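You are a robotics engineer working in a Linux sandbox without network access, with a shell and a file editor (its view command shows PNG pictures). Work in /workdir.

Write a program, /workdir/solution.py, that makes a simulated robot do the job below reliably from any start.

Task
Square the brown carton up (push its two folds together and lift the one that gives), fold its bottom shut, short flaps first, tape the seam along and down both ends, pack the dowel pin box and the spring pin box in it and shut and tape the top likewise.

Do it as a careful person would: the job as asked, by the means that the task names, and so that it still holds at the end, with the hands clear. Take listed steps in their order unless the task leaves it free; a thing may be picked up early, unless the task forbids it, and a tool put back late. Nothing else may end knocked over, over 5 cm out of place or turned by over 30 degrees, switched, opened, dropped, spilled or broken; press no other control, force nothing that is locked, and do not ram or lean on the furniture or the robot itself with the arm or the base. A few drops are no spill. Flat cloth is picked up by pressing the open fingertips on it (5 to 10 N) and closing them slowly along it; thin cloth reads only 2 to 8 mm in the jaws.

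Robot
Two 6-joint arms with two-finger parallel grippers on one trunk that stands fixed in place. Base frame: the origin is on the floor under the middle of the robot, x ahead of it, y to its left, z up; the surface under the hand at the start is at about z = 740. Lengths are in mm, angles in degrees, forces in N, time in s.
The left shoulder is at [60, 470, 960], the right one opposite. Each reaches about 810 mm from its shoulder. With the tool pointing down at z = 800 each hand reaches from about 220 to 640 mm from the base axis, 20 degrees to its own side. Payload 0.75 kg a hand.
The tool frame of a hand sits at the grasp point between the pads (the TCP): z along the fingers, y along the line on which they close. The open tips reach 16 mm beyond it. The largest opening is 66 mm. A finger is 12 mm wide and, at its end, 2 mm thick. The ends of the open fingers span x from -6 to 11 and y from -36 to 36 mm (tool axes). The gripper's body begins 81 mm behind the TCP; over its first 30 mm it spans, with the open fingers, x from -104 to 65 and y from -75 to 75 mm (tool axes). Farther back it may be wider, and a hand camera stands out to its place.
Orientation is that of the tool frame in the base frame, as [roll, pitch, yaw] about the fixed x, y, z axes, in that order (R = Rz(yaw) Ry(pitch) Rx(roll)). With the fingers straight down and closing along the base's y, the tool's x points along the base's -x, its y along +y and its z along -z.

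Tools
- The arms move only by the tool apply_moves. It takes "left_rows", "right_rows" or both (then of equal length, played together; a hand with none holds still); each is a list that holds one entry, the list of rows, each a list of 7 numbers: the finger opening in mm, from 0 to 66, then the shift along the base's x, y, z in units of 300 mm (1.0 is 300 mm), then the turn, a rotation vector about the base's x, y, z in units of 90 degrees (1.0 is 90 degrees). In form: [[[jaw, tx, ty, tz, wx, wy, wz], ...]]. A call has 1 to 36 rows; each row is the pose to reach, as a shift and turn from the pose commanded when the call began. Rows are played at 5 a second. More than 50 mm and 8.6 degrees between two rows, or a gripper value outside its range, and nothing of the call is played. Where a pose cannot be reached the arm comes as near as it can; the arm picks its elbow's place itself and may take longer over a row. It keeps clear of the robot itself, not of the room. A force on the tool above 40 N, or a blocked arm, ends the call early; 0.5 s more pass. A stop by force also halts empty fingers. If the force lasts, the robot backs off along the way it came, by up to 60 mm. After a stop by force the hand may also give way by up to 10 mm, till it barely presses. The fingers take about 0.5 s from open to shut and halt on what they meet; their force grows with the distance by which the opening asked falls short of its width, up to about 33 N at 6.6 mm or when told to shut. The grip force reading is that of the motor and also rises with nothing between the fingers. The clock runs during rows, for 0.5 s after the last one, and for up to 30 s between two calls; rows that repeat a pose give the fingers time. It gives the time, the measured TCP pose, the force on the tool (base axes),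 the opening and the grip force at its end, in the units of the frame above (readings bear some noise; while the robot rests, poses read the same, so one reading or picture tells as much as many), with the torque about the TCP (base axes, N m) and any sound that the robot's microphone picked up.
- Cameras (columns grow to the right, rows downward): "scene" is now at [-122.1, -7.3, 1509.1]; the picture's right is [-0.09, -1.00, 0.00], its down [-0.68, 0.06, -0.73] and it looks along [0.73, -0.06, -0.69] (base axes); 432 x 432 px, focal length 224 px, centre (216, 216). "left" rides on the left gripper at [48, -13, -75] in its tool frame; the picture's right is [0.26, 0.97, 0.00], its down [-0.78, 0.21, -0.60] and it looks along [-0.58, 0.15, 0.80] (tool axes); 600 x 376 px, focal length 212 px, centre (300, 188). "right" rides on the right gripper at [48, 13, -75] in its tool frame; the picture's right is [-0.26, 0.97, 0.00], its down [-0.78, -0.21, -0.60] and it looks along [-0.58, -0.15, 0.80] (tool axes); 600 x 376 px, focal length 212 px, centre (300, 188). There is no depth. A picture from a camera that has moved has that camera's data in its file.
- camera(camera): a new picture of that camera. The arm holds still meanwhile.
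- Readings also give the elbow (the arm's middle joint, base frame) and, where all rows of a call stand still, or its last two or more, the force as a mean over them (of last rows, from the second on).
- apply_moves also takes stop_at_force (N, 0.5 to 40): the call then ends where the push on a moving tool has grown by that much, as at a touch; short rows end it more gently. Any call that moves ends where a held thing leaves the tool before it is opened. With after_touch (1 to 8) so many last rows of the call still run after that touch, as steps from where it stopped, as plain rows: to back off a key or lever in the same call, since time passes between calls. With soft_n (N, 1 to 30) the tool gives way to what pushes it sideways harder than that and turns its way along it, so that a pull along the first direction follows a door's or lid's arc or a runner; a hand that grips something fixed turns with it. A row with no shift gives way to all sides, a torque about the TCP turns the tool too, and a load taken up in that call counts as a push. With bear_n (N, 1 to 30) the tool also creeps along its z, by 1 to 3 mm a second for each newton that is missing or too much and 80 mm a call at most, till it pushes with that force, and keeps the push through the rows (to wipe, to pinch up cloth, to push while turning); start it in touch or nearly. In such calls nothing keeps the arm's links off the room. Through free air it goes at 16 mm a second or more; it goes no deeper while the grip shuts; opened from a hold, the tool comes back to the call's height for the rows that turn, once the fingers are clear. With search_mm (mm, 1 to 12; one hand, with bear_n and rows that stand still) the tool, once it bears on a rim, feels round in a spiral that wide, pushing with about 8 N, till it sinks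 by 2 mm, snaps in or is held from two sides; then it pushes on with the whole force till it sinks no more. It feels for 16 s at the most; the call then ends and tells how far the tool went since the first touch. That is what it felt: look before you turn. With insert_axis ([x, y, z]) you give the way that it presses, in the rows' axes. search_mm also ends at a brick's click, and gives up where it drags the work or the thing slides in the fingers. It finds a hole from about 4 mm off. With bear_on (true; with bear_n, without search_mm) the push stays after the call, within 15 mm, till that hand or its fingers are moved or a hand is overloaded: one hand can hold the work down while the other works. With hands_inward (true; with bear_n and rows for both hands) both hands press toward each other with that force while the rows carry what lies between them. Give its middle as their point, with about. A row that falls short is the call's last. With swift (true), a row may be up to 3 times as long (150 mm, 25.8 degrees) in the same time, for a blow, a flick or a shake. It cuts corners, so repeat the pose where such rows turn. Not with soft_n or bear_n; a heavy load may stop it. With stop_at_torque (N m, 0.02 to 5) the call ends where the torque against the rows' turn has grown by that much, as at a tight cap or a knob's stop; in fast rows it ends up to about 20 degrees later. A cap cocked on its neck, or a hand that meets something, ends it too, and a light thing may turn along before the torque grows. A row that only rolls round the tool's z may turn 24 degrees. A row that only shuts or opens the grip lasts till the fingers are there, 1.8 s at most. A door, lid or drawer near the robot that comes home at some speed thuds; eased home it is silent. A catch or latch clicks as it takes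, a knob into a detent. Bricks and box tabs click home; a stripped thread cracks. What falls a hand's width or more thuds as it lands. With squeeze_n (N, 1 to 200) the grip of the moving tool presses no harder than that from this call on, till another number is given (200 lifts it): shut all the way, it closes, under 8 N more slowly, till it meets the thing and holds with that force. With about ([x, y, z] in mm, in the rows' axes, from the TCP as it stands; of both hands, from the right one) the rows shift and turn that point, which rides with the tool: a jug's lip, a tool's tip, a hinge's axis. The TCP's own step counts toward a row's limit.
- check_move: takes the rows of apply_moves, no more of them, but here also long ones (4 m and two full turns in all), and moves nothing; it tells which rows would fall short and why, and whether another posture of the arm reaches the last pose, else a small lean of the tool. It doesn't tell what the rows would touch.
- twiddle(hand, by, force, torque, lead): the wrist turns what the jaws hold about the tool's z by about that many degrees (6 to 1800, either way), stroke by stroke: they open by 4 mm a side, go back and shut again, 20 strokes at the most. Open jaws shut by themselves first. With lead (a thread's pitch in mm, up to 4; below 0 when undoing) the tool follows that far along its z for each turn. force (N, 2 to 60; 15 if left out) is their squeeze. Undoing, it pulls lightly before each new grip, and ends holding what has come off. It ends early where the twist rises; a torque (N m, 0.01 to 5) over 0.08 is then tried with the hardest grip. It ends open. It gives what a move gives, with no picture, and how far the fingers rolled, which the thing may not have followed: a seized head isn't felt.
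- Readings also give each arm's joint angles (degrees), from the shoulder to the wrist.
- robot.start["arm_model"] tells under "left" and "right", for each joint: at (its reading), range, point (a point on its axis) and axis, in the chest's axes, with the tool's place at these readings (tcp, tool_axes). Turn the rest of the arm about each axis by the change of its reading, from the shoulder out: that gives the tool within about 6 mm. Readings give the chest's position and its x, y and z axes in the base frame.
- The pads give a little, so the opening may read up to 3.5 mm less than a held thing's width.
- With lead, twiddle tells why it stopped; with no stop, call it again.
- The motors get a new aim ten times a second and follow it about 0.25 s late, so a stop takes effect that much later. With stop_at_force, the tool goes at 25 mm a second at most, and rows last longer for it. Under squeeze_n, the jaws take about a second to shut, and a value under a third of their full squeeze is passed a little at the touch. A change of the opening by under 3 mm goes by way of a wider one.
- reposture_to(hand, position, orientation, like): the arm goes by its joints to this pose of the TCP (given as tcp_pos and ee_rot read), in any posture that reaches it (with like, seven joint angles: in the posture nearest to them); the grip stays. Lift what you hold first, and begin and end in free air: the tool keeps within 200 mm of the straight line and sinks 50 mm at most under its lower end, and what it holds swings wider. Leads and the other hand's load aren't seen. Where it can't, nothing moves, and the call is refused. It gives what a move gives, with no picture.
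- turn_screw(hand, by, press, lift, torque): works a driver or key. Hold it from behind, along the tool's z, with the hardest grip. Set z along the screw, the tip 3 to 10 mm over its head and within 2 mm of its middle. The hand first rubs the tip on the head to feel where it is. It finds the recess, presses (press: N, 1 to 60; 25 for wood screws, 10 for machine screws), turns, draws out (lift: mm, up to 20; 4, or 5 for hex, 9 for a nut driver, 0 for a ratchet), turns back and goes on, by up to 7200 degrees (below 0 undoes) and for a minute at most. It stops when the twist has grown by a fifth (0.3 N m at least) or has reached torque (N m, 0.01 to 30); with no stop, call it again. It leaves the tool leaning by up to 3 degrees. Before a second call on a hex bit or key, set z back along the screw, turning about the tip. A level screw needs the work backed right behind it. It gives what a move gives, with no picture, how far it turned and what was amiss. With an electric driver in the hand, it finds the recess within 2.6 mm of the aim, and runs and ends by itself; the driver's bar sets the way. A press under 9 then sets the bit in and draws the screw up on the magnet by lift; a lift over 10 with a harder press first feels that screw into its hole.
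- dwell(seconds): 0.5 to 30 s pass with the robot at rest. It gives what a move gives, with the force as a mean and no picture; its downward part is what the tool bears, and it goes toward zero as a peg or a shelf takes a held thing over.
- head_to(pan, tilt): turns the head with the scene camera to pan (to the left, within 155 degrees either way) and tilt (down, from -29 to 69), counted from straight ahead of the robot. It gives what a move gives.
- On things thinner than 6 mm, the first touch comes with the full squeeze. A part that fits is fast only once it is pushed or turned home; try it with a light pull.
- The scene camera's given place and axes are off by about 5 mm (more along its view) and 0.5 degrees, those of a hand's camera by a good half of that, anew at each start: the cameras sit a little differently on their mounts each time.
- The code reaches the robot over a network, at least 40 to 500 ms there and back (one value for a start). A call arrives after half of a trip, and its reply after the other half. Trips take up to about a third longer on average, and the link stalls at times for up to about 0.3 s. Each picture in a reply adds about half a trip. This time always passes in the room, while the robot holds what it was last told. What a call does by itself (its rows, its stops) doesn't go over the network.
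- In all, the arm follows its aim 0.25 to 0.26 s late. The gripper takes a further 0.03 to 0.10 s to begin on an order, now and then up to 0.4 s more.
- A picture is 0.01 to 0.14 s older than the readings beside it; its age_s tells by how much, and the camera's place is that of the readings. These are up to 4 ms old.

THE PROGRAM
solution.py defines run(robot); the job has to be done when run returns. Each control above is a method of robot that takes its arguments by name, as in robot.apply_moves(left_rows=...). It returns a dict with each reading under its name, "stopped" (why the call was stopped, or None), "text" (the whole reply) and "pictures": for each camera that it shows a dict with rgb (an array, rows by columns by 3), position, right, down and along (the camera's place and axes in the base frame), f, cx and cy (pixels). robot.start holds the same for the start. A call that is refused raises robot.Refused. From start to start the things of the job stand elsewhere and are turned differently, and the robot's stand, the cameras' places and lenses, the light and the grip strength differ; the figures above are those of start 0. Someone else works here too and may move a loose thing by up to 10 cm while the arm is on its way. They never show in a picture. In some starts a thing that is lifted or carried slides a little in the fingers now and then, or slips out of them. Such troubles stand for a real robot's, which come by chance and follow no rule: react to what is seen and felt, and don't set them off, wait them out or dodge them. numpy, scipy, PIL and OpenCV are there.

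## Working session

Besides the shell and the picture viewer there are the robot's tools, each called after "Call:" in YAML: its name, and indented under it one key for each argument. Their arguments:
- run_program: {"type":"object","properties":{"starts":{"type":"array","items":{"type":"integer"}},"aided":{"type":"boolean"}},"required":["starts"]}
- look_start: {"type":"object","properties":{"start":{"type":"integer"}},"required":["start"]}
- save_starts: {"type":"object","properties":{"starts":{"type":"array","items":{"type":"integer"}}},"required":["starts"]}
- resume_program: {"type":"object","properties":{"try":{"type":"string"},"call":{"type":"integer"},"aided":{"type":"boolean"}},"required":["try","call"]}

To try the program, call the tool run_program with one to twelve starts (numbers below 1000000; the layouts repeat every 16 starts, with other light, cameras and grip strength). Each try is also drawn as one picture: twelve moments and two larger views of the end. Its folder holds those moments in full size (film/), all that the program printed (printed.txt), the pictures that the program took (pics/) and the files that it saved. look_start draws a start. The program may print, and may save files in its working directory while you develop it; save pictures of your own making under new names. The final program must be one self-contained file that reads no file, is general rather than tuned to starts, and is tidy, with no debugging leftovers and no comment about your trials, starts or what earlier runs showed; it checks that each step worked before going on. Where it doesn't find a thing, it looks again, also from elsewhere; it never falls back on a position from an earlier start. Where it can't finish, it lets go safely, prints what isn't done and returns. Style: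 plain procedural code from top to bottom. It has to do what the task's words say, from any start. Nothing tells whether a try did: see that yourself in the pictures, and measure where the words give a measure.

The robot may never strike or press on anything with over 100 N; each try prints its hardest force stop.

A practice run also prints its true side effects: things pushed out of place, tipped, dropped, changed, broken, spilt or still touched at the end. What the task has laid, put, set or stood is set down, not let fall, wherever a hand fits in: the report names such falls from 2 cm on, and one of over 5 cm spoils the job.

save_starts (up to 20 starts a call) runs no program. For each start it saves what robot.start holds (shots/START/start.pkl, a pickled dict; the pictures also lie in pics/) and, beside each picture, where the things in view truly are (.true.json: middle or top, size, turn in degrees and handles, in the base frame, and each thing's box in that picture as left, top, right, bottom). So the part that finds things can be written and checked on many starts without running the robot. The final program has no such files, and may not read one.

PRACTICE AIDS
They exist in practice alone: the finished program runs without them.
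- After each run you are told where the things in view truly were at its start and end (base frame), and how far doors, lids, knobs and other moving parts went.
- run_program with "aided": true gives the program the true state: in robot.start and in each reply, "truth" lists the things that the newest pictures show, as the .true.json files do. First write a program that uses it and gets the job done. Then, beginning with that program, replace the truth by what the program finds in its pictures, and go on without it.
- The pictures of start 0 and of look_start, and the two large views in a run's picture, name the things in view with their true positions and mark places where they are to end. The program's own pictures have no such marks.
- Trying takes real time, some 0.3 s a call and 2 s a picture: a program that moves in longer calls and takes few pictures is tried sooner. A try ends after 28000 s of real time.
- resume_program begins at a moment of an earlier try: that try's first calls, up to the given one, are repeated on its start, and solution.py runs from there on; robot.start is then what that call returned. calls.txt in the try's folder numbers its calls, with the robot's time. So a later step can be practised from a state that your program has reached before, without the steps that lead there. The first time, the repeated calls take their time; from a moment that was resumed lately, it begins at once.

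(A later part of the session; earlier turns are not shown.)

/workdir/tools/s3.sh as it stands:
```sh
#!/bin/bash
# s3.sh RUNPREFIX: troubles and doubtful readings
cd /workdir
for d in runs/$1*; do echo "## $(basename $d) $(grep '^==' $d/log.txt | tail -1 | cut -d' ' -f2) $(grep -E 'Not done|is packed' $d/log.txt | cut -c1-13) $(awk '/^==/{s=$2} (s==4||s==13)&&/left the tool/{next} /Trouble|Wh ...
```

Call:
run_program:
  starts: [298,297,299,301,302,303,305,307,311,312]
  aided: true

```text
start 298: the program ran to its end; ended at 1284 s after 677 calls; force stops 0; side effects: none; picture: runs/105_start298/film.png
truly, at the start (base frame, mm): dowel pin box middle [638.0, 197.0, 757.0], turned 149.0 degrees; brown carton inside top [341.0, 59.0, 813.0], turned -79.0 degrees; spring pin box middle [631.0, 62.0, 757.0], turned -71.0 degrees; red tape gun middle [430.0, 336.0, 769.0], turned 0.0 degrees; brown carton back bottom flap middle [327.0, -87.0, 751.0], turned to 0.0 degrees (shut 90.0, open 0.0); brown carton back wall middle [411.0, -70.0, 751.0], turned to 178.0 degrees (shut 90.0, open 0.0); brown carton front bottom flap middle [300.0, 51.0, 742.0], turned to 0.0 degrees (shut 90.0, open 0.0); brown carton back top flap middle [496.0, -54.0, 751.0], turned to 0.0 degrees (shut 90.0, open 0.0); brown carton left bottom flap middle [298.0, 81.0, 748.0], turned to 0.0 degrees (shut 90.0, open 0.0); brown carton left wall middle [379.0, 97.0, 748.0], turned to 2.0 degrees (shut 90.0, open 0.0); brown carton front top flap middle [470.0, 84.0, 742.0], turned to 0.0 degrees (shut 90.0, open 0.0); brown carton left top flap middle [460.0, 112.0, 748.0], turned to 0.0 degrees (shut 90.0, open 0.0)
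truly, at the end (base frame, mm): brown carton middle [392.0, -53.0, 792.0], turned -136.0 degrees; brown carton left top flap middle [388.0, 41.0, 838.0], turned to 91.6 degrees (shut 90.0, open 0.0); brown carton back top flap middle [312.0, 20.0, 843.0], turned to 90.1 degrees (shut 90.0, open 0.0); brown carton right top flap middle [291.0, -49.0, 837.0], turned to 93.6 degrees (shut 90.0, open 0.0); brown carton front top flap middle [367.0, -27.0, 843.0], turned to 90.4 degrees (shut 90.0, open 0.0); brown carton left wall middle [412.0, 68.0, 792.0], turned to 87.3 degrees (shut 90.0, open 0.0); brown carton back wall middle [287.0, 45.0, 792.0], turned to 92.7 degrees (shut 90.0, open 0.0); brown carton right wall middle [267.0, -75.0, 792.0], turned to 87.3 degrees (shut 90.0, open 0.0); red tape gun middle [426.0, 336.0, 769.0], turned 2.0 degrees
truly, parts that move: brown carton back bottom flap turns from 90 (shut) to 0 (open) degrees: 0 at the start, -5 to 90.5 on the way, 90 at the end; brown carton back wall turns from 90 (shut) to 0 (open) degrees: 178 at the start, 45 to 178 on the way, 92.7 at the end; brown carton front bottom flap turns from 90 (shut) to 0 (open) degrees: 0 at the start, 0 to 90.4 on the way, 90 at the end; brown carton back top flap turns from 90 (shut) to 0 (open) degrees: 0 at the start, -97 to 90.5 on the way, 90.1 at the end; brown carton left bottom flap turns from 90 (shut) to 0 (open) degrees: 0 at the start, 0 to 159.4 on the way, 89.7 at the end; brown carton left wall turns from 90 (shut) to 0 (open) degrees: 2 at the start, 2 to 135 on the way, 87.3 at the end; brown carton front top flap turns from 90 (shut) to 0 (open) degrees: 0 at the start, -34.5 to 90.4 on the way, 90.4 at the end; brown carton left top flap turns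 from 90 (shut) to 0 (open) degrees: 0 at the start, -37.4 to 172 on the way, 91.6 at the end

start 297: the program ran to its end; ended at 1213 s after 696 calls; force stops 0; side effects: none; picture: runs/105_start297/film.png
truly, at the start (base frame, mm): dowel pin box middle [655.0, 101.0, 757.0], turned -58.0 degrees; brown carton inside top [383.0, 110.0, 813.0], turned -103.0 degrees; spring pin box middle [597.0, -150.0, 757.0], turned -152.0 degrees; brown carton left bottom flap middle [353.0, 147.0, 748.0], turned to 0.0 degrees (shut 90.0, open 0.0); brown carton front bottom flap middle [342.0, 119.0, 742.0], turned to 0.0 degrees (shut 90.0, open 0.0); bronze bush middle [552.0, -832.0, 757.0], turned 90.0 degrees; brown carton left wall middle [433.0, 129.0, 748.0], turned to 2.0 degrees (shut 90.0, open 0.0); feed unit base middle [612.0, -690.0, 803.0], turned -90.0 degrees; feed roller middle [552.0, -492.0, 759.0], turned 90.0 degrees; feed roller middle [552.0, -888.0, 759.0], turned 90.0 degrees; short sleeve middle [612.0, -548.0, 763.0], turned 90.0 degrees; short sleeve middle [612.0, -832.0, 763.0], turned 90.0 degrees; brown carton back bottom flap middle [312.0, -18.0, 751.0], turned to 0.0 degrees (shut 90.0, open 0.0); red tape gun middle [465.0, 339.0, 769.0], turned 2.0 degrees; brown carton left top flap middle [514.0, 111.0, 748.0], turned to 0.0 degrees (shut 90.0, open 0.0); brown carton back wall middle [396.0, -37.0, 751.0], turned to 178.0 degrees (shut 90.0, open 0.0)
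truly, at the end (base frame, mm): brown carton middle [371.0, -36.0, 792.0], turned -137.0 degrees; brown carton left top flap middle [369.0, 58.0, 839.0], turned to 90.0 degrees (shut 90.0, open 0.0); brown carton back top flap middle [293.0, 38.0, 843.0], turned to 90.0 degrees (shut 90.0, open 0.0); brown carton front top flap middle [347.0, -10.0, 843.0], turned to 90.4 degrees (shut 90.0, open 0.0); brown carton right top flap middle [271.0, -30.0, 837.0], turned to 92.7 degrees (shut 90.0, open 0.0); brown carton left wall middle [394.0, 84.0, 792.0], turned to 87.3 degrees (shut 90.0, open 0.0); brown carton back wall middle [269.0, 64.0, 792.0], turned to 92.7 degrees (shut 90.0, open 0.0); brown carton right wall middle [246.0, -56.0, 792.0], turned to 87.3 degrees (shut 90.0, open 0.0); red tape gun middle [460.0, 343.0, 769.0], turned 1.0 degrees
truly, parts that move: brown carton left bottom flap turns from 90 (shut) to 0 (open) degrees: 0 at the start, 0 to 161.6 on the way, 89.7 at the end; brown carton front bottom flap turns from 90 (shut) to 0 (open) degrees: 0 at the start, 0 to 90.5 on the way, 90 at the end; brown carton left wall turns from 90 (shut) to 0 (open) degrees: 2 at the start, 2 to 134 on the way, 87.3 at the end; brown carton back bottom flap turns from 90 (shut) to 0 (open) degrees: 0 at the start, -6.9 to 90.4 on the way, 90 at the end; brown carton left top flap turns from 90 (shut) to 0 (open) degrees: 0 at the start, -37.5 to 144.1 on the way, 90 at the end; brown carton back wall turns from 90 (shut) to 0 (open) degrees: 178 at the start, 46 to 178 on the way, 92.7 at the end; brown carton back top flap turns from 90 (shut) to 0 (open) degrees: 0 at the start, -97 to 90.4 on the way, 90 at the end; brown carton right bottom flap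 turns from 90 (shut) to 0 (open) degrees: 0.1 at the start, 0.1 to 163.6 on the way, 89.7 at the end

start 299: the program ran to its end; ended at 1362 s after 815 calls; force stops 0; side effects: none; picture: runs/105_start299/film.png
truly, at the start (base frame, mm): dowel pin box middle [597.0, 185.0, 757.0], turned 27.0 degrees; brown carton inside top [355.0, 109.0, 813.0], turned -91.0 degrees; spring pin box middle [570.0, -1.0, 757.0], turned -54.0 degrees; bronze bush middle [502.0, -732.0, 757.0], turned 90.0 degrees; feed roller middle [502.0, -788.0, 759.0], turned 90.0 degrees; short sleeve middle [562.0, -732.0, 763.0], turned 90.0 degrees; brown carton left bottom flap middle [318.0, 139.0, 748.0], turned to 0.0 degrees (shut 90.0, open 0.0); feed unit base middle [562.0, -590.0, 803.0], turned -90.0 degrees; brown carton left wall middle [400.0, 138.0, 748.0], turned to 2.0 degrees (shut 90.0, open 0.0); brown carton front bottom flap middle [313.0, 109.0, 742.0], turned to 0.0 degrees (shut 90.0, open 0.0); feed roller middle [562.0, -788.0, 759.0], turned 90.0 degrees; red tape gun middle [422.0, 395.0, 769.0], turned 4.0 degrees; brown carton left top flap middle [482.0, 137.0, 748.0], turned to 0.0 degrees (shut 90.0, open 0.0); toothed pulley middle [622.0, -732.0, 755.0], turned 90.0 degrees; brown carton front top flap middle [486.0, 107.0, 742.0], turned to 0.0 degrees (shut 90.0, open 0.0); kitting board middle [592.0, -788.0, 756.0], turned -90.0 degrees
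truly, at the end (base frame, mm): brown carton middle [376.0, -35.0, 792.0], turned -133.0 degrees; brown carton left top flap middle [368.0, 59.0, 838.0], turned to 91.6 degrees (shut 90.0, open 0.0); brown carton right top flap middle [275.0, -35.0, 838.0], turned to 92.3 degrees (shut 90.0, open 0.0); brown carton front top flap middle [350.0, -10.0, 843.0], turned to 90.4 degrees (shut 90.0, open 0.0); brown carton back top flap middle [293.0, 34.0, 843.0], turned to 90.0 degrees (shut 90.0, open 0.0); brown carton left wall middle [391.0, 86.0, 792.0], turned to 87.2 degrees (shut 90.0, open 0.0); brown carton right wall middle [251.0, -62.0, 792.0], turned to 87.2 degrees (shut 90.0, open 0.0); brown carton back wall middle [267.0, 59.0, 792.0], turned to 92.8 degrees (shut 90.0, open 0.0)
truly, parts that move: brown carton left bottom flap turns from 90 (shut) to 0 (open) degrees: 0 at the start, 0 to 164.6 on the way, 89.7 at the end; brown carton left wall turns from 90 (shut) to 0 (open) degrees: 2 at the start, 2 to 135 on the way, 87.2 at the end; brown carton front bottom flap turns from 90 (shut) to 0 (open) degrees: 0 at the start, 0 to 90.5 on the way, 90 at the end; brown carton left top flap turns from 90 (shut) to 0 (open) degrees: 0 at the start, -40.4 to 159.1 on the way, 91.6 at the end; brown carton front top flap turns from 90 (shut) to 0 (open) degrees: 0 at the start, -31.2 to 90.4 on the way, 90.4 at the end; brown carton back wall turns from 90 (shut) to 0 (open) degrees: 178 at the start, 45 to 178 on the way, 92.8 at the end; brown carton back bottom flap turns from 90 (shut) to 0 (open) degrees: 0 at the start, -5.4 to 90.5 on the way, 90 at the end; brown carton back top flap turns from 90 (shut) to 0 (open) degrees: 0 at the start, -104.1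 to 90.4 on the way, 90 at the end

start 301: the program ran to its end; ended at 1188 s after 689 calls; force stops 0; side effects: none; picture: runs/105_start301/film.png
truly, at the start (base frame, mm): dowel pin box middle [598.0, 84.0, 757.0], turned -143.0 degrees; brown carton inside top [295.0, 67.0, 813.0], turned -102.0 degrees; spring pin box middle [577.0, -148.0, 757.0], turned 90.0 degrees; brown carton left bottom flap middle [264.0, 104.0, 748.0], turned to 0.0 degrees (shut 90.0, open 0.0); brown carton left wall middle [345.0, 87.0, 748.0], turned to 2.0 degrees (shut 90.0, open 0.0); brown carton back wall middle [310.0, -79.0, 751.0], turned to 178.0 degrees (shut 90.0, open 0.0); brown carton back bottom flap middle [226.0, -62.0, 751.0], turned to 0.0 degrees (shut 90.0, open 0.0); brown carton front bottom flap middle [254.0, 75.0, 742.0], turned to 0.0 degrees (shut 90.0, open 0.0); brown carton left top flap middle [425.0, 71.0, 748.0], turned to 0.0 degrees (shut 90.0, open 0.0); brown carton back top flap middle [395.0, -97.0, 751.0], turned to 0.0 degrees (shut 90.0, open 0.0); red tape gun middle [425.0, 292.0, 769.0], turned 2.0 degrees; brown carton front top flap middle [423.0, 40.0, 742.0], turned to 0.0 degrees (shut 90.0, open 0.0)
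truly, at the end (base frame, mm): brown carton middle [387.0, -42.0, 792.0], turned -135.0 degrees; brown carton left top flap middle [382.0, 52.0, 839.0], turned to 90.0 degrees (shut 90.0, open 0.0); brown carton right top flap middle [286.0, -39.0, 837.0], turned to 92.8 degrees (shut 90.0, open 0.0); brown carton back top flap middle [306.0, 30.0, 843.0], turned to 90.0 degrees (shut 90.0, open 0.0); brown carton front top flap middle [362.0, -16.0, 843.0], turned to 90.4 degrees (shut 90.0, open 0.0); brown carton left wall middle [406.0, 79.0, 792.0], turned to 87.3 degrees (shut 90.0, open 0.0); brown carton right wall middle [262.0, -65.0, 792.0], turned to 87.3 degrees (shut 90.0, open 0.0); brown carton back wall middle [281.0, 56.0, 792.0], turned to 92.7 degrees (shut 90.0, open 0.0); red tape gun middle [419.0, 297.0, 769.0], turned 3.0 degrees
truly, parts that move: brown carton left bottom flap turns from 90 (shut) to 0 (open) degrees: 0 at the start, 0 to 154.6 on the way, 89.7 at the end; brown carton left wall turns from 90 (shut) to 0 (open) degrees: 2 at the start, 2 to 135 on the way, 87.3 at the end; brown carton back wall turns from 90 (shut) to 0 (open) degrees: 178 at the start, 45 to 178 on the way, 92.7 at the end; brown carton back bottom flap turns from 90 (shut) to 0 (open) degrees: 0 at the start, -5.7 to 90.5 on the way, 90 at the end; brown carton front bottom flap turns from 90 (shut) to 0 (open) degrees: 0 at the start, 0 to 90.4 on the way, 90 at the end; brown carton left top flap turns from 90 (shut) to 0 (open) degrees: 0 at the start, -33.4 to 153.8 on the way, 90 at the end; brown carton back top flap turns from 90 (shut) to 0 (open) degrees: 0 at the start, -94.6 to 90.4 on the way, 90 at the end; brown carton front top flap turns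 from 90 (shut) to 0 (open) degrees: 0 at the start, -34.1 to 90.4 on the way, 90.4 at the end

start 302: the program ran to its end; ended at 1358 s after 711 calls; force stops 0; side effects: none; picture: runs/105_start302/film.png
truly, at the start (base frame, mm): dowel pin box middle [625.0, 68.0, 757.0], turned -4.0 degrees; brown carton inside top [361.0, 162.0, 813.0], turned -99.0 degrees; spring pin box middle [610.0, -81.0, 757.0], turned 18.0 degrees; brown carton left bottom flap middle [328.0, 197.0, 748.0], turned to 0.0 degrees (shut 90.0, open 0.0); brown carton left wall middle [410.0, 185.0, 748.0], turned to 2.0 degrees (shut 90.0, open 0.0); brown carton front bottom flap middle [320.0, 168.0, 742.0], turned to 0.0 degrees (shut 90.0, open 0.0); red tape gun middle [428.0, 344.0, 769.0], turned 1.0 degrees; brown carton left top flap middle [491.0, 172.0, 748.0], turned to 0.0 degrees (shut 90.0, open 0.0); feed unit base middle [562.0, -690.0, 803.0], turned -90.0 degrees; feed roller middle [502.0, -492.0, 759.0], turned 90.0 degrees; short sleeve middle [562.0, -548.0, 763.0], turned 90.0 degrees; brown carton back bottom flap middle [299.0, 29.0, 751.0], turned to 0.0 degrees (shut 90.0, open 0.0); brown carton back wall middle [384.0, 17.0, 751.0], turned to 178.0 degrees (shut 90.0, open 0.0); short sleeve middle [562.0, -832.0, 763.0], turned 90.0 degrees; feed roller middle [562.0, -492.0, 759.0], turned 90.0 degrees; brown carton back top flap middle [470.0, 4.0, 751.0], turned to 0.0 degrees (shut 90.0, open 0.0)
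truly, at the end (base frame, mm): brown carton middle [361.0, -34.0, 792.0], turned -137.0 degrees; brown carton left top flap middle [358.0, 60.0, 838.0], turned to 91.3 degrees (shut 90.0, open 0.0); brown carton back top flap middle [282.0, 40.0, 843.0], turned to 90.0 degrees (shut 90.0, open 0.0); brown carton front top flap middle [336.0, -8.0, 843.0], turned to 90.4 degrees (shut 90.0, open 0.0); brown carton right top flap middle [260.0, -28.0, 838.0], turned to 91.8 degrees (shut 90.0, open 0.0); brown carton left wall middle [383.0, 86.0, 792.0], turned to 87.3 degrees (shut 90.0, open 0.0); brown carton back wall middle [258.0, 66.0, 792.0], turned to 92.7 degrees (shut 90.0, open 0.0); brown carton right wall middle [235.0, -53.0, 792.0], turned to 87.3 degrees (shut 90.0, open 0.0); red tape gun middle [430.0, 347.0, 769.0], turned 2.0 degrees
truly, parts that move: brown carton left bottom flap turns from 90 (shut) to 0 (open) degrees: 0 at the start, 0 to 162.5 on the way, 89.6 at the end; brown carton left wall turns from 90 (shut) to 0 (open) degrees: 2 at the start, 2 to 132.4 on the way, 87.3 at the end; brown carton front bottom flap turns from 90 (shut) to 0 (open) degrees: 0 at the start, 0 to 90.5 on the way, 90 at the end; brown carton left top flap turns from 90 (shut) to 0 (open) degrees: 0 at the start, -36.4 to 157.4 on the way, 91.3 at the end; brown carton back bottom flap turns from 90 (shut) to 0 (open) degrees: 0 at the start, -6.5 to 90.4 on the way, 90 at the end; brown carton back wall turns from 90 (shut) to 0 (open) degrees: 178 at the start, 47.6 to 178 on the way, 92.7 at the end; brown carton back top flap turns from 90 (shut) to 0 (open) degrees: 0 at the start, -96.9 to 90.4 on the way, 90 at the end; brown carton right bottom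 flap turns from 90 (shut) to 0 (open) degrees: 0.1 at the start, 0.1 to 166.3 on the way, 89.7 at the end

start 303: the program ran to its end; ended at 1278 s after 720 calls; force stops 0; side effects: none; picture: runs/105_start303/film.png
truly, at the start (base frame, mm): dowel pin box middle [588.0, 194.0, 757.0], turned -9.0 degrees; brown carton inside top [343.0, 121.0, 813.0], turned -56.0 degrees; spring pin box middle [557.0, -144.0, 757.0], turned 173.0 degrees; brown carton left top flap middle [432.0, 217.0, 748.0], turned to 0.0 degrees (shut 90.0, open 0.0); feed unit base middle [562.0, -690.0, 803.0], turned -90.0 degrees; brown carton left wall middle [363.0, 171.0, 748.0], turned to 2.0 degrees (shut 90.0, open 0.0); feed roller middle [502.0, -492.0, 759.0], turned 90.0 degrees; red tape gun middle [452.0, 336.0, 769.0], turned -1.0 degrees; short sleeve middle [562.0, -548.0, 763.0], turned 90.0 degrees; brown carton front top flap middle [452.0, 194.0, 742.0], turned to 0.0 degrees (shut 90.0, open 0.0); brown carton left bottom flap middle [295.0, 125.0, 748.0], turned to 0.0 degrees (shut 90.0, open 0.0); feed roller middle [562.0, -492.0, 759.0], turned 90.0 degrees; short sleeve middle [562.0, -832.0, 763.0], turned 90.0 degrees; brown carton front bottom flap middle [308.0, 98.0, 742.0], turned to 0.0 degrees (shut 90.0, open 0.0); feed roller middle [502.0, -888.0, 759.0], turned 90.0 degrees; toothed pulley middle [622.0, -548.0, 755.0], turned 90.0 degrees
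truly, at the end (base frame, mm): brown carton middle [386.0, -54.0, 792.0], turned -136.0 degrees; brown carton left top flap middle [383.0, 41.0, 839.0], turned to 90.4 degrees (shut 90.0, open 0.0); brown carton right top flap middle [286.0, -50.0, 839.0], turned to 90.2 degrees (shut 90.0, open 0.0); brown carton back top flap middle [308.0, 20.0, 843.0], turned to 90.0 degrees (shut 90.0, open 0.0); brown carton front top flap middle [361.0, -29.0, 843.0], turned to 90.4 degrees (shut 90.0, open 0.0); brown carton left wall middle [407.0, 67.0, 792.0], turned to 88.1 degrees (shut 90.0, open 0.0); brown carton right wall middle [261.0, -75.0, 792.0], turned to 88.1 degrees (shut 90.0, open 0.0); brown carton back wall middle [283.0, 46.0, 792.0], turned to 91.9 degrees (shut 90.0, open 0.0); red tape gun middle [450.0, 343.0, 769.0], turned -1.0 degrees
truly, parts that move: brown carton left top flap turns from 90 (shut) to 0 (open) degrees: 0 at the start, -38 to 156.8 on the way, 90.4 at the end; brown carton left wall turns from 90 (shut) to 0 (open) degrees: 2 at the start, 2 to 135 on the way, 88.1 at the end; brown carton front top flap turns from 90 (shut) to 0 (open) degrees: 0 at the start, -33.8 to 90.4 on the way, 90.4 at the end; brown carton left bottom flap turns from 90 (shut) to 0 (open) degrees: 0 at the start, 0 to 160.5 on the way, 89.7 at the end; brown carton front bottom flap turns from 90 (shut) to 0 (open) degrees: 0 at the start, 0 to 90.5 on the way, 90 at the end; brown carton back top flap turns from 90 (shut) to 0 (open) degrees: 0 at the start, -97.3 to 90.4 on the way, 90 at the end; brown carton back wall turns from 90 (shut) to 0 (open) degrees: 178 at the start, 45 to 178 on the way, 91.9 at the end; brown carton back bottom flap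 turns from 90 (shut) to 0 (open) degrees: 0 at the start, -6.1 to 90.5 on the way, 90 at the end

start 305: the program ran to its end; ended at 1523 s after 799 calls; force stops 0; side effects: none; picture: runs/105_start305/film.png
truly, at the start (base frame, mm): dowel pin box middle [626.0, -119.0, 757.0], turned 172.0 degrees; brown carton inside top [332.0, -40.0, 813.0], turned -90.0 degrees; spring pin box middle [625.0, -216.0, 757.0], turned -158.0 degrees; red tape gun middle [415.0, 139.0, 769.0], turned 2.0 degrees; brown carton left wall middle [376.0, -10.0, 748.0], turned to 2.0 degrees (shut 90.0, open 0.0); brown carton left bottom flap middle [294.0, -10.0, 748.0], turned to 0.0 degrees (shut 90.0, open 0.0); brown carton right top flap middle [459.0, -210.0, 744.0], turned to -0.0 degrees (shut 90.0, open 0.0); brown carton left top flap middle [459.0, -10.0, 748.0], turned to 0.0 degrees (shut 90.0, open 0.0); brown carton front bottom flap middle [290.0, -40.0, 742.0], turned to 0.0 degrees (shut 90.0, open 0.0); brown carton back top flap middle [463.0, -180.0, 751.0], turned to 0.0 degrees (shut 90.0, open 0.0); brown carton back wall middle [376.0, -180.0, 751.0], turned to 178.0 degrees (shut 90.0, open 0.0); brown carton front top flap middle [463.0, -40.0, 742.0], turned to 0.0 degrees (shut 90.0, open 0.0); brown carton back bottom flap middle [290.0, -180.0, 751.0], turned to 0.0 degrees (shut 90.0, open 0.0); bronze bush middle [502.0, -636.0, 757.0], turned 90.0 degrees; feed roller middle [502.0, -692.0, 759.0], turned 90.0 degrees; feed roller middle [562.0, -692.0, 759.0], turned 90.0 degrees
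truly, at the end (base frame, mm): brown carton left top flap middle [369.0, 54.0, 839.0], turned to 90.9 degrees (shut 90.0, open 0.0); brown carton back top flap middle [293.0, 33.0, 843.0], turned to 90.0 degrees (shut 90.0, open 0.0); brown carton left wall middle [393.0, 80.0, 792.0], turned to 87.3 degrees (shut 90.0, open 0.0); brown carton back wall middle [268.0, 59.0, 792.0], turned to 92.7 degrees (shut 90.0, open 0.0); brown carton front top flap middle [347.0, -15.0, 843.0], turned to 90.4 degrees (shut 90.0, open 0.0); red tape gun middle [552.0, 177.0, 769.0], turned -2.0 degrees
truly, parts that move: brown carton left wall turns from 90 (shut) to 0 (open) degrees: 2 at the start, 2 to 135 on the way, 87.3 at the end; brown carton left bottom flap turns from 90 (shut) to 0 (open) degrees: 0 at the start, 0 to 165.6 on the way, 89.7 at the end; brown carton right top flap turns from 90 (shut) to 0 (open) degrees: -0 at the start, -38 to 163.1 on the way, 94.8 at the end; brown carton left top flap turns from 90 (shut) to 0 (open) degrees: 0 at the start, -34.4 to 157 on the way, 90.9 at the end; brown carton front bottom flap turns from 90 (shut) to 0 (open) degrees: 0 at the start, 0 to 90.4 on the way, 90 at the end; brown carton back top flap turns from 90 (shut) to 0 (open) degrees: 0 at the start, -97 to 90.5 on the way, 90 at the end; brown carton back wall turns from 90 (shut) to 0 (open) degrees: 178 at the start, 45 to 178 on the way, 92.7 at the end; brown carton front top flap turns from 90 (shut) to 0 (open) degrees: 0 at the start, -36.4 to 90.4 on the way, 90.4 at the end

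start 307: the program ran to its end; ended at 1601 s after 836 calls; force stops 0; side effects: none; picture: runs/105_start307/film.png
truly, at the start (base frame, mm): dowel pin box middle [632.0, 224.0, 757.0], turned 175.0 degrees; brown carton inside top [360.0, 221.0, 813.0], turned -61.0 degrees; spring pin box middle [548.0, -24.0, 757.0], turned 112.0 degrees; red tape gun middle [410.0, 440.0, 769.0], turned 2.0 degrees; brown carton back bottom flap middle [391.0, 79.0, 751.0], turned to 0.0 degrees (shut 90.0, open 0.0); brown carton left top flap middle [456.0, 310.0, 748.0], turned to 0.0 degrees (shut 90.0, open 0.0); brown carton front top flap middle [474.0, 285.0, 742.0], turned to 0.0 degrees (shut 90.0, open 0.0); brown carton left wall middle [384.0, 269.0, 748.0], turned to 2.0 degrees (shut 90.0, open 0.0); brown carton back wall middle [467.0, 121.0, 751.0], turned to 178.0 degrees (shut 90.0, open 0.0); brown carton front bottom flap middle [323.0, 201.0, 742.0], turned to 0.0 degrees (shut 90.0, open 0.0); brown carton left bottom flap middle [312.0, 229.0, 748.0], turned to 0.0 degrees (shut 90.0, open 0.0); brown carton back top flap middle [542.0, 163.0, 751.0], turned to 0.0 degrees (shut 90.0, open 0.0); bronze bush middle [502.0, -336.0, 757.0], turned 90.0 degrees
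truly, at the end (base frame, mm): brown carton middle [375.0, -32.0, 792.0], turned -130.0 degrees; brown carton left top flap middle [362.0, 62.0, 839.0], turned to 90.3 degrees (shut 90.0, open 0.0); brown carton right top flap middle [275.0, -38.0, 839.0], turned to 90.2 degrees (shut 90.0, open 0.0); brown carton front top flap middle [348.0, -9.0, 843.0], turned to 90.4 degrees (shut 90.0, open 0.0); brown carton back top flap middle [289.0, 33.0, 843.0], turned to 90.0 degrees (shut 90.0, open 0.0); brown carton left wall middle [384.0, 90.0, 792.0], turned to 87.7 degrees (shut 90.0, open 0.0); brown carton right wall middle [253.0, -66.0, 792.0], turned to 87.7 degrees (shut 90.0, open 0.0); brown carton back wall middle [262.0, 56.0, 792.0], turned to 92.3 degrees (shut 90.0, open 0.0)
truly, parts that move: brown carton back bottom flap turns from 90 (shut) to 0 (open) degrees: 0 at the start, -4.9 to 90.5 on the way, 90 at the end; brown carton left top flap turns from 90 (shut) to 0 (open) degrees: 0 at the start, -35.8 to 156.4 on the way, 90.3 at the end; brown carton front top flap turns from 90 (shut) to 0 (open) degrees: 0 at the start, -36.6 to 90.4 on the way, 90.4 at the end; brown carton left wall turns from 90 (shut) to 0 (open) degrees: 2 at the start, 2 to 135 on the way, 87.7 at the end; brown carton back wall turns from 90 (shut) to 0 (open) degrees: 178 at the start, 45 to 178 on the way, 92.3 at the end; brown carton front bottom flap turns from 90 (shut) to 0 (open) degrees: 0 at the start, 0 to 90.4 on the way, 90 at the end; brown carton left bottom flap turns from 90 (shut) to 0 (open) degrees: 0 at the start, 0 to 158.3 on the way, 89.7 at the end; brown carton back top flap turns from 90 (shut) to 0 (open) degrees: 0 at the start, -96.1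 to 90.4 on the way, 90 at the end

start 311: the program ran to its end; ended at 1343 s after 705 calls; force stops 0; side effects: none; picture: runs/105_start311/film.png
truly, at the start (base frame, mm): dowel pin box middle [617.0, 151.0, 757.0], turned 77.0 degrees; brown carton inside top [273.0, 100.0, 813.0], turned -91.0 degrees; spring pin box middle [618.0, -65.0, 757.0], turned -155.0 degrees; red tape gun middle [415.0, 339.0, 769.0], turned 2.0 degrees; brown carton left wall middle [318.0, 130.0, 748.0], turned to 2.0 degrees (shut 90.0, open 0.0); brown carton left top flap middle [400.0, 128.0, 748.0], turned to 0.0 degrees (shut 90.0, open 0.0); brown carton left bottom flap middle [236.0, 131.0, 748.0], turned to 0.0 degrees (shut 90.0, open 0.0); brown carton back wall middle [315.0, -40.0, 751.0], turned to 178.0 degrees (shut 90.0, open 0.0); brown carton front top flap middle [404.0, 98.0, 742.0], turned to 0.0 degrees (shut 90.0, open 0.0); brown carton back bottom flap middle [229.0, -39.0, 751.0], turned to 0.0 degrees (shut 90.0, open 0.0); brown carton front bottom flap middle [231.0, 101.0, 742.0], turned to 0.0 degrees (shut 90.0, open 0.0); brown carton back top flap middle [402.0, -42.0, 751.0], turned to 0.0 degrees (shut 90.0, open 0.0)
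truly, at the end (base frame, mm): brown carton middle [388.0, -55.0, 792.0], turned -137.0 degrees; brown carton left top flap middle [385.0, 39.0, 838.0], turned to 91.6 degrees (shut 90.0, open 0.0); brown carton back top flap middle [309.0, 19.0, 843.0], turned to 90.1 degrees (shut 90.0, open 0.0); brown carton right top flap middle [287.0, -50.0, 837.0], turned to 92.9 degrees (shut 90.0, open 0.0); brown carton front top flap middle [363.0, -29.0, 843.0], turned to 90.4 degrees (shut 90.0, open 0.0); brown carton left wall middle [410.0, 65.0, 792.0], turned to 87.2 degrees (shut 90.0, open 0.0); brown carton back wall middle [285.0, 44.0, 792.0], turned to 92.8 degrees (shut 90.0, open 0.0); brown carton right wall middle [262.0, -75.0, 792.0], turned to 87.2 degrees (shut 90.0, open 0.0); red tape gun middle [407.0, 351.0, 769.0], turned 2.0 degrees
truly, parts that move: brown carton left wall turns from 90 (shut) to 0 (open) degrees: 2 at the start, 2 to 135 on the way, 87.2 at the end; brown carton left top flap turns from 90 (shut) to 0 (open) degrees: 0 at the start, -33.8 to 158.8 on the way, 91.6 at the end; brown carton left bottom flap turns from 90 (shut) to 0 (open) degrees: 0 at the start, 0 to 168.4 on the way, 89.7 at the end; brown carton back wall turns from 90 (shut) to 0 (open) degrees: 178 at the start, 45 to 178 on the way, 92.8 at the end; brown carton front top flap turns from 90 (shut) to 0 (open) degrees: 0 at the start, -35 to 90.4 on the way, 90.4 at the end; brown carton back bottom flap turns from 90 (shut) to 0 (open) degrees: 0 at the start, -7.2 to 90.5 on the way, 90 at the end; brown carton front bottom flap turns from 90 (shut) to 0 (open) degrees: 0 at the start, 0 to 90.4 on the way, 90 at the end; brown carton back top flap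 turns from 90 (shut) to 0 (open) degrees: 0 at the start, -97 to 90.4 on the way, 90.1 at the end

start 312: the program ran to its end; ended at 1246 s after 708 calls; force stops 0; side effects: none; picture: runs/105_start312/film.png
truly, at the start (base frame, mm): dowel pin box middle [594.0, 82.0, 757.0], turned -163.0 degrees; brown carton inside top [328.0, -14.0, 813.0], turned -80.0 degrees; spring pin box middle [585.0, -166.0, 757.0], turned -99.0 degrees; brown carton back wall middle [397.0, -144.0, 751.0], turned to 178.0 degrees (shut 90.0, open 0.0); brown carton back bottom flap middle [312.0, -159.0, 751.0], turned to 0.0 degrees (shut 90.0, open 0.0); brown carton back top flap middle [482.0, -128.0, 751.0], turned to 0.0 degrees (shut 90.0, open 0.0); brown carton front bottom flap middle [287.0, -22.0, 742.0], turned to 0.0 degrees (shut 90.0, open 0.0); brown carton left wall middle [367.0, 24.0, 748.0], turned to 2.0 degrees (shut 90.0, open 0.0); brown carton left bottom flap middle [286.0, 9.0, 748.0], turned to 0.0 degrees (shut 90.0, open 0.0); brown carton front top flap middle [457.0, 9.0, 742.0], turned to 0.0 degrees (shut 90.0, open 0.0); brown carton left top flap middle [448.0, 38.0, 748.0], turned to 0.0 degrees (shut 90.0, open 0.0)
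truly, at the end (base frame, mm): brown carton middle [384.0, -41.0, 792.0], turned -131.0 degrees; brown carton left top flap middle [372.0, 53.0, 839.0], turned to 90.1 degrees (shut 90.0, open 0.0); brown carton back top flap middle [298.0, 26.0, 843.0], turned to 90.0 degrees (shut 90.0, open 0.0); brown carton right top flap middle [283.0, -45.0, 837.0], turned to 93.7 degrees (shut 90.0, open 0.0); brown carton front top flap middle [357.0, -17.0, 843.0], turned to 90.4 degrees (shut 90.0, open 0.0); brown carton left wall middle [394.0, 81.0, 792.0], turned to 87.3 degrees (shut 90.0, open 0.0); brown carton right wall middle [260.0, -72.0, 792.0], turned to 87.3 degrees (shut 90.0, open 0.0); brown carton back wall middle [271.0, 49.0, 792.0], turned to 92.7 degrees (shut 90.0, open 0.0); red tape gun middle [444.0, 247.0, 769.0], turned 0.0 degrees
truly, parts that move: brown carton back wall turns from 90 (shut) to 0 (open) degrees: 178 at the start, 45 to 178 on the way, 92.7 at the end; brown carton back bottom flap turns from 90 (shut) to 0 (open) degrees: 0 at the start, -5.3 to 90.4 on the way, 90 at the end; brown carton back top flap turns from 90 (shut) to 0 (open) degrees: 0 at the start, -97.1 to 90.5 on the way, 90 at the end; brown carton front bottom flap turns from 90 (shut) to 0 (open) degrees: 0 at the start, 0 to 90.6 on the way, 90 at the end; brown carton left wall turns from 90 (shut) to 0 (open) degrees: 2 at the start, 2 to 135 on the way, 87.3 at the end; brown carton left bottom flap turns from 90 (shut) to 0 (open) degrees: 0 at the start, 0 to 166.5 on the way, 89.7 at the end; brown carton front top flap turns from 90 (shut) to 0 (open) degrees: 0 at the start, -35 to 90.4 on the way, 90.4 at the end; brown carton left top flap turns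 from 90 (shut) to 0 (open) degrees: 0 at the start, -37.9 to 144.1 on the way, 90.1 at the end
```

```bash
cd /workdir; tools/s3.sh 105 520 | sed -E 's/1[12]: in \([^)]*\) //g'; grep -E '^==|   gun |Trouble|closer' runs/105_start305/log.txt | awk '/^==/{s=$2;next} {printf "%s:%s;",s,$0}' | tr -s ' ' | cut -c1-1200
```

```text
## 105_start297 16 The carton is 6:T 0 0.67 0.64;11: news 28;11: news 18;[(122,-334)757, (-25,1)763];[(38,3)764, (-25,1)763];15:T 0 0.66 0.64;
## 105_start298 16 The carton is 0: cal right 0.78 [ 2.6 -2.2 3. -2.4];6:T 0 0.65 0.63;[(27,3)764, (59,-318)757];12: news 23;12: news 32;[(27,2)764, (-33,6)764];15:T 0 0.65 0.73;
## 105_start299 16 The carton is 0: cal right 0.62 [ 3.4 -1.2 4.9 -0.5];0: cal right 0.73 [ 2.5 -0.5 3.7 0.4];6:T 0 0.48 0.69;10:! a pose was out of reach;10: at open_long_flaps bend_flaps spread_long_flaps call 416;[(25,8)763, (18,-219)757];12: news 25;12: news 22;[(25,8)763, (-36,4)764];14:! a flap did not stay where it was bent;14: at shut_long_flaps call 607;15:T 0 0.27 0.58;
## 105_start301 16 The carton is 0: cal left 0.75 [-3.5 1.6 -2. 0.7];6:T 0 0.73 0.59;11: news 28;11: news 18;[(111,-277)757, (-26,1)764];[(35,6)764, (-28,2)764];15:T 0 0.73 0.70;
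## 105_start302 16 The carton is 6:T 0 0.54 0.67;11: news 32;[(93,-309)757, (-24,0)763];[(36,-2)764, (-24,0)764];15:T 0 0.59 0.72;
## 105_start303 16 The carton is 6:T 0 0.58 0.57;[(25,5)763, (-119,-226)757];[(25,5)763, (-37,1)764];15:T 0 0.56 0.61;
## 105_start305 16 Not done: put 0: cal left 0.79 [-1.2 0.7 -0.6 0.6];0: cal right 0.76 [ 2.3 -2.8 2.5 -1.6];2: news 62289294450686;6:T 0 0.64 0.57;11: news 11;[(-83,-307)757, (-25,4)763];[(36,4)764, (-26,4)763];15:T 0 0.70 0.65;16:! a pose was out of reach;16: at put_gun_home bring slew carry call 729;16:! a pose was out of reach;16: at put_gun_home bring slew carry call 745;16:! a pose was out of reach;16: at put_gun_home bring slew carry call 761;16:! a pose was out of reach;16: at put_gun_home bring slew c
## 105_start307 16 The carton is 6:! the tape does not hold the flaps;6: at call 318;6:T 0 0.77 0.54;[(22,8)763, (-24,-231)757];12: news 19;12: news 22;[(23,9)763, (-40,-2)764];15:T 0 0.82 0.66;
## 105_start311 16 The carton is 6:T 0 0.54 0.55;[(24,8)763, (-35,-301)757];12: news 11;[(24,8)763, (-36,4)764];15:T 0 0.54 0.58;
## 105_start312 16 The carton is 6:T 0 0.58 0.58;11: news 28;11: news 23;[(100,-274)757, (-29,6)764];[(37,-6)764, (-29,6)764];15:T 0 0.48 0.74;
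0: gun (318,120,769) 1 e(-4,2,1);0: gun (317,121,769) 0 e(-5,3,0);1: gun (317,121,769) 0 e(-5,3,0);1: closer (4,0,-2) 1 (4789,4985);1: gun (445,164,769) -3 e(-4,3,0);6: gun (445,165,769) -3 e(-4,4,0);6: closer (4,0,-2) 1 (4993,5250);6: gun (446,161,769) -2 e(-5,3,1);11: closer (6,-9,-3) 1 (3549,3779);11: closer (4,-5,-4) 2 (2237,2649);12: closer (9,-9,-4) 3 (3550,3842);12: closer (-1,-8,-6) 0 (2248,2951);15: gun (446,161,769) -1 e(-5,3,2);15: closer (4,2,-2) 0 (4463,4689);15: gun (452,166,769) -3 e(-6,3,1);16: gun (452,166,769) -3 e(-6,3,1);16:Trouble while putting the tape gun back: a pose was out of reach;16: gun (452,165,769) -3 e(-6,2,1);16:Trouble while putting the tape gun back: a pose was out of reach;16: gun (451,167,769) -3 e(-7,4,1);16:Trouble while putting the tape gun back: a pose was out of reach;16: gun (452,166,769) -3 e(-6,3,1);16:Trouble while putting the tape gun back: a pose was out of reach;16: gun (452,167,769) -3 e(-6,4,1);16:Trouble while putting the tape gun back: a pose was out of reach;
```

```bash
cd /workdir; wc -l exp/*.py solution.py; cat tools/b.sh; cat tools/final.sh; ls runs | tail -15
```

```text
    16 exp/c1.py
    14 exp/c2.py
     8 exp/c3.py
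   358 exp/core.py
   355 exp/core_old.py
    83 exp/dev.py
    50 exp/dev2.py
    19 exp/e1.py
    22 exp/e10.py
    15 exp/e11.py
     9 exp/e12.py
    11 exp/e13.py
    24 exp/e14.py
    26 exp/e15.py
    13 exp/e16.py
    11 exp/e17.py
     8 exp/e18.py
    29 exp/e19.py
    17 exp/e2.py
     6 exp/e20.py
    16 exp/e21.py
    13 exp/e22.py
     8 exp/e23.py
    14 exp/e24.py
    17 exp/e25.py
    33 exp/e26.py
    35 exp/e27.py
     6 exp/e28.py
     2 exp/e29.py
    27 exp/e3.py
    11 exp/e30.py
    30 exp/e4.py
    21 exp/e5.py
    14 exp/e6.py
    32 exp/e7.py
    18 exp/e8.py
    17 exp/e9.py
   453 exp/flow.py
   395 exp/flow_C.py
   446 exp/flow_D.py
   448 exp/flow_E.py
   452 exp/flow_F.py
     5 exp/head.py
   847 exp/job.py
   648 exp/job_A.py
   701 exp/job_B.py
   751 exp/job_C.py
   814 exp/job_D.py
   830 exp/job_E.py
   845 exp/job_F.py
   226 exp/job_old.py
    67 exp/kin.py
    89 exp/lib0.py
    78 exp/lib1.py
    55 exp/m1.py
   423 exp/see.py
   370 exp/see_B.py
   402 exp/see_D.py
   410 exp/see_E.py
   422 exp/see_F.py
    55 exp/steps.py
    33 exp/x1.py
    24 exp/x2.py
    22 exp/x3.py
  2270 solution.py
 13989 total
#!/bin/bash
# build: b.sh [STOP [try call]]
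cd /workdir
if [ -n "$2" ]; then R="('$2',$3)"; else R=None; fi
(cat exp/core.py; echo "RESUME=$R; STOP=${1:-99}"; cat exp/dev.py exp/steps.py exp/job.py exp/see.py exp/flow.py exp/dev2.py) > solution.py
python -m py_compile solution.py
#!/bin/bash
# build the tidy final
cd /workdir
cat exp/head.py exp/core.py exp/job.py exp/see.py exp/flow.py | grep -v '#d$' > solution.py
python -m py_compile solution.py
python - <<'PY'
import ast,re
src=open('/workdir/solution.py').read()
t=ast.parse(src)
names=set()
for n in t.body:
    if isinstance(n,(ast.FunctionDef,ast.ClassDef)): names.add(n.name)
    elif isinstance(n,ast.Assign):
        for x in n.targets:
            for y in ast.walk(x):
                if isinstance(y,ast.Name): names.add(y.id)
    elif isinstance(n,(ast.Import,ast.ImportFrom)):
        for a in n.names: names.add(a.asname or a.name)
used={}
for n in ast.walk(t):
    if isinstance(n,ast.Name) and isinstance(n.ctx,ast.Load): used[n.id]=used.get(n.id,0)+1
print('unused',[n for n in names if n not in used and n!='run'])
import builtins
loc=set()
for n in ast.walk(t):
    if isinstance(n,ast.Name) and isinstance(n.ctx,ast.Store): loc.add(n.id)
    if isinstance(n,ast.arg): loc.add(n.arg)
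    if isinstance(n,ast.FunctionDef): loc.add(n.name)
    if isinstance(n,ast.ExceptHandler) and n.name: loc.add(n.name)
print('undefined',[n for n in used if n not in loc and n not in names and not hasattr(builtins,n)])
for f in ast.walk(t):
    if isinstance(f,ast.FunctionDef):
        st={y.id for y in ast.walk(f) if isinstance(y,ast.Name) and isinstance(y.ctx,ast.Store)}|{a.arg for a in f.args.args}
        ld={y.id for y in ast.walk(f) if isinstance(y,ast.Name) and isinstance(y.ctx,ast.Load)}
        u=st-ld-{'_','attempt'}
        if u: print(f.name,u)
print(len(src.splitlines()),'lines; longest',max(map(len,src.splitlines())))
PY
104_start293
104_start294
104_start295
104_start298
104_start300
105_start297
105_start298
105_start299
105_start301
105_start302
105_start303
105_start305
105_start307
105_start311
105_start312
```

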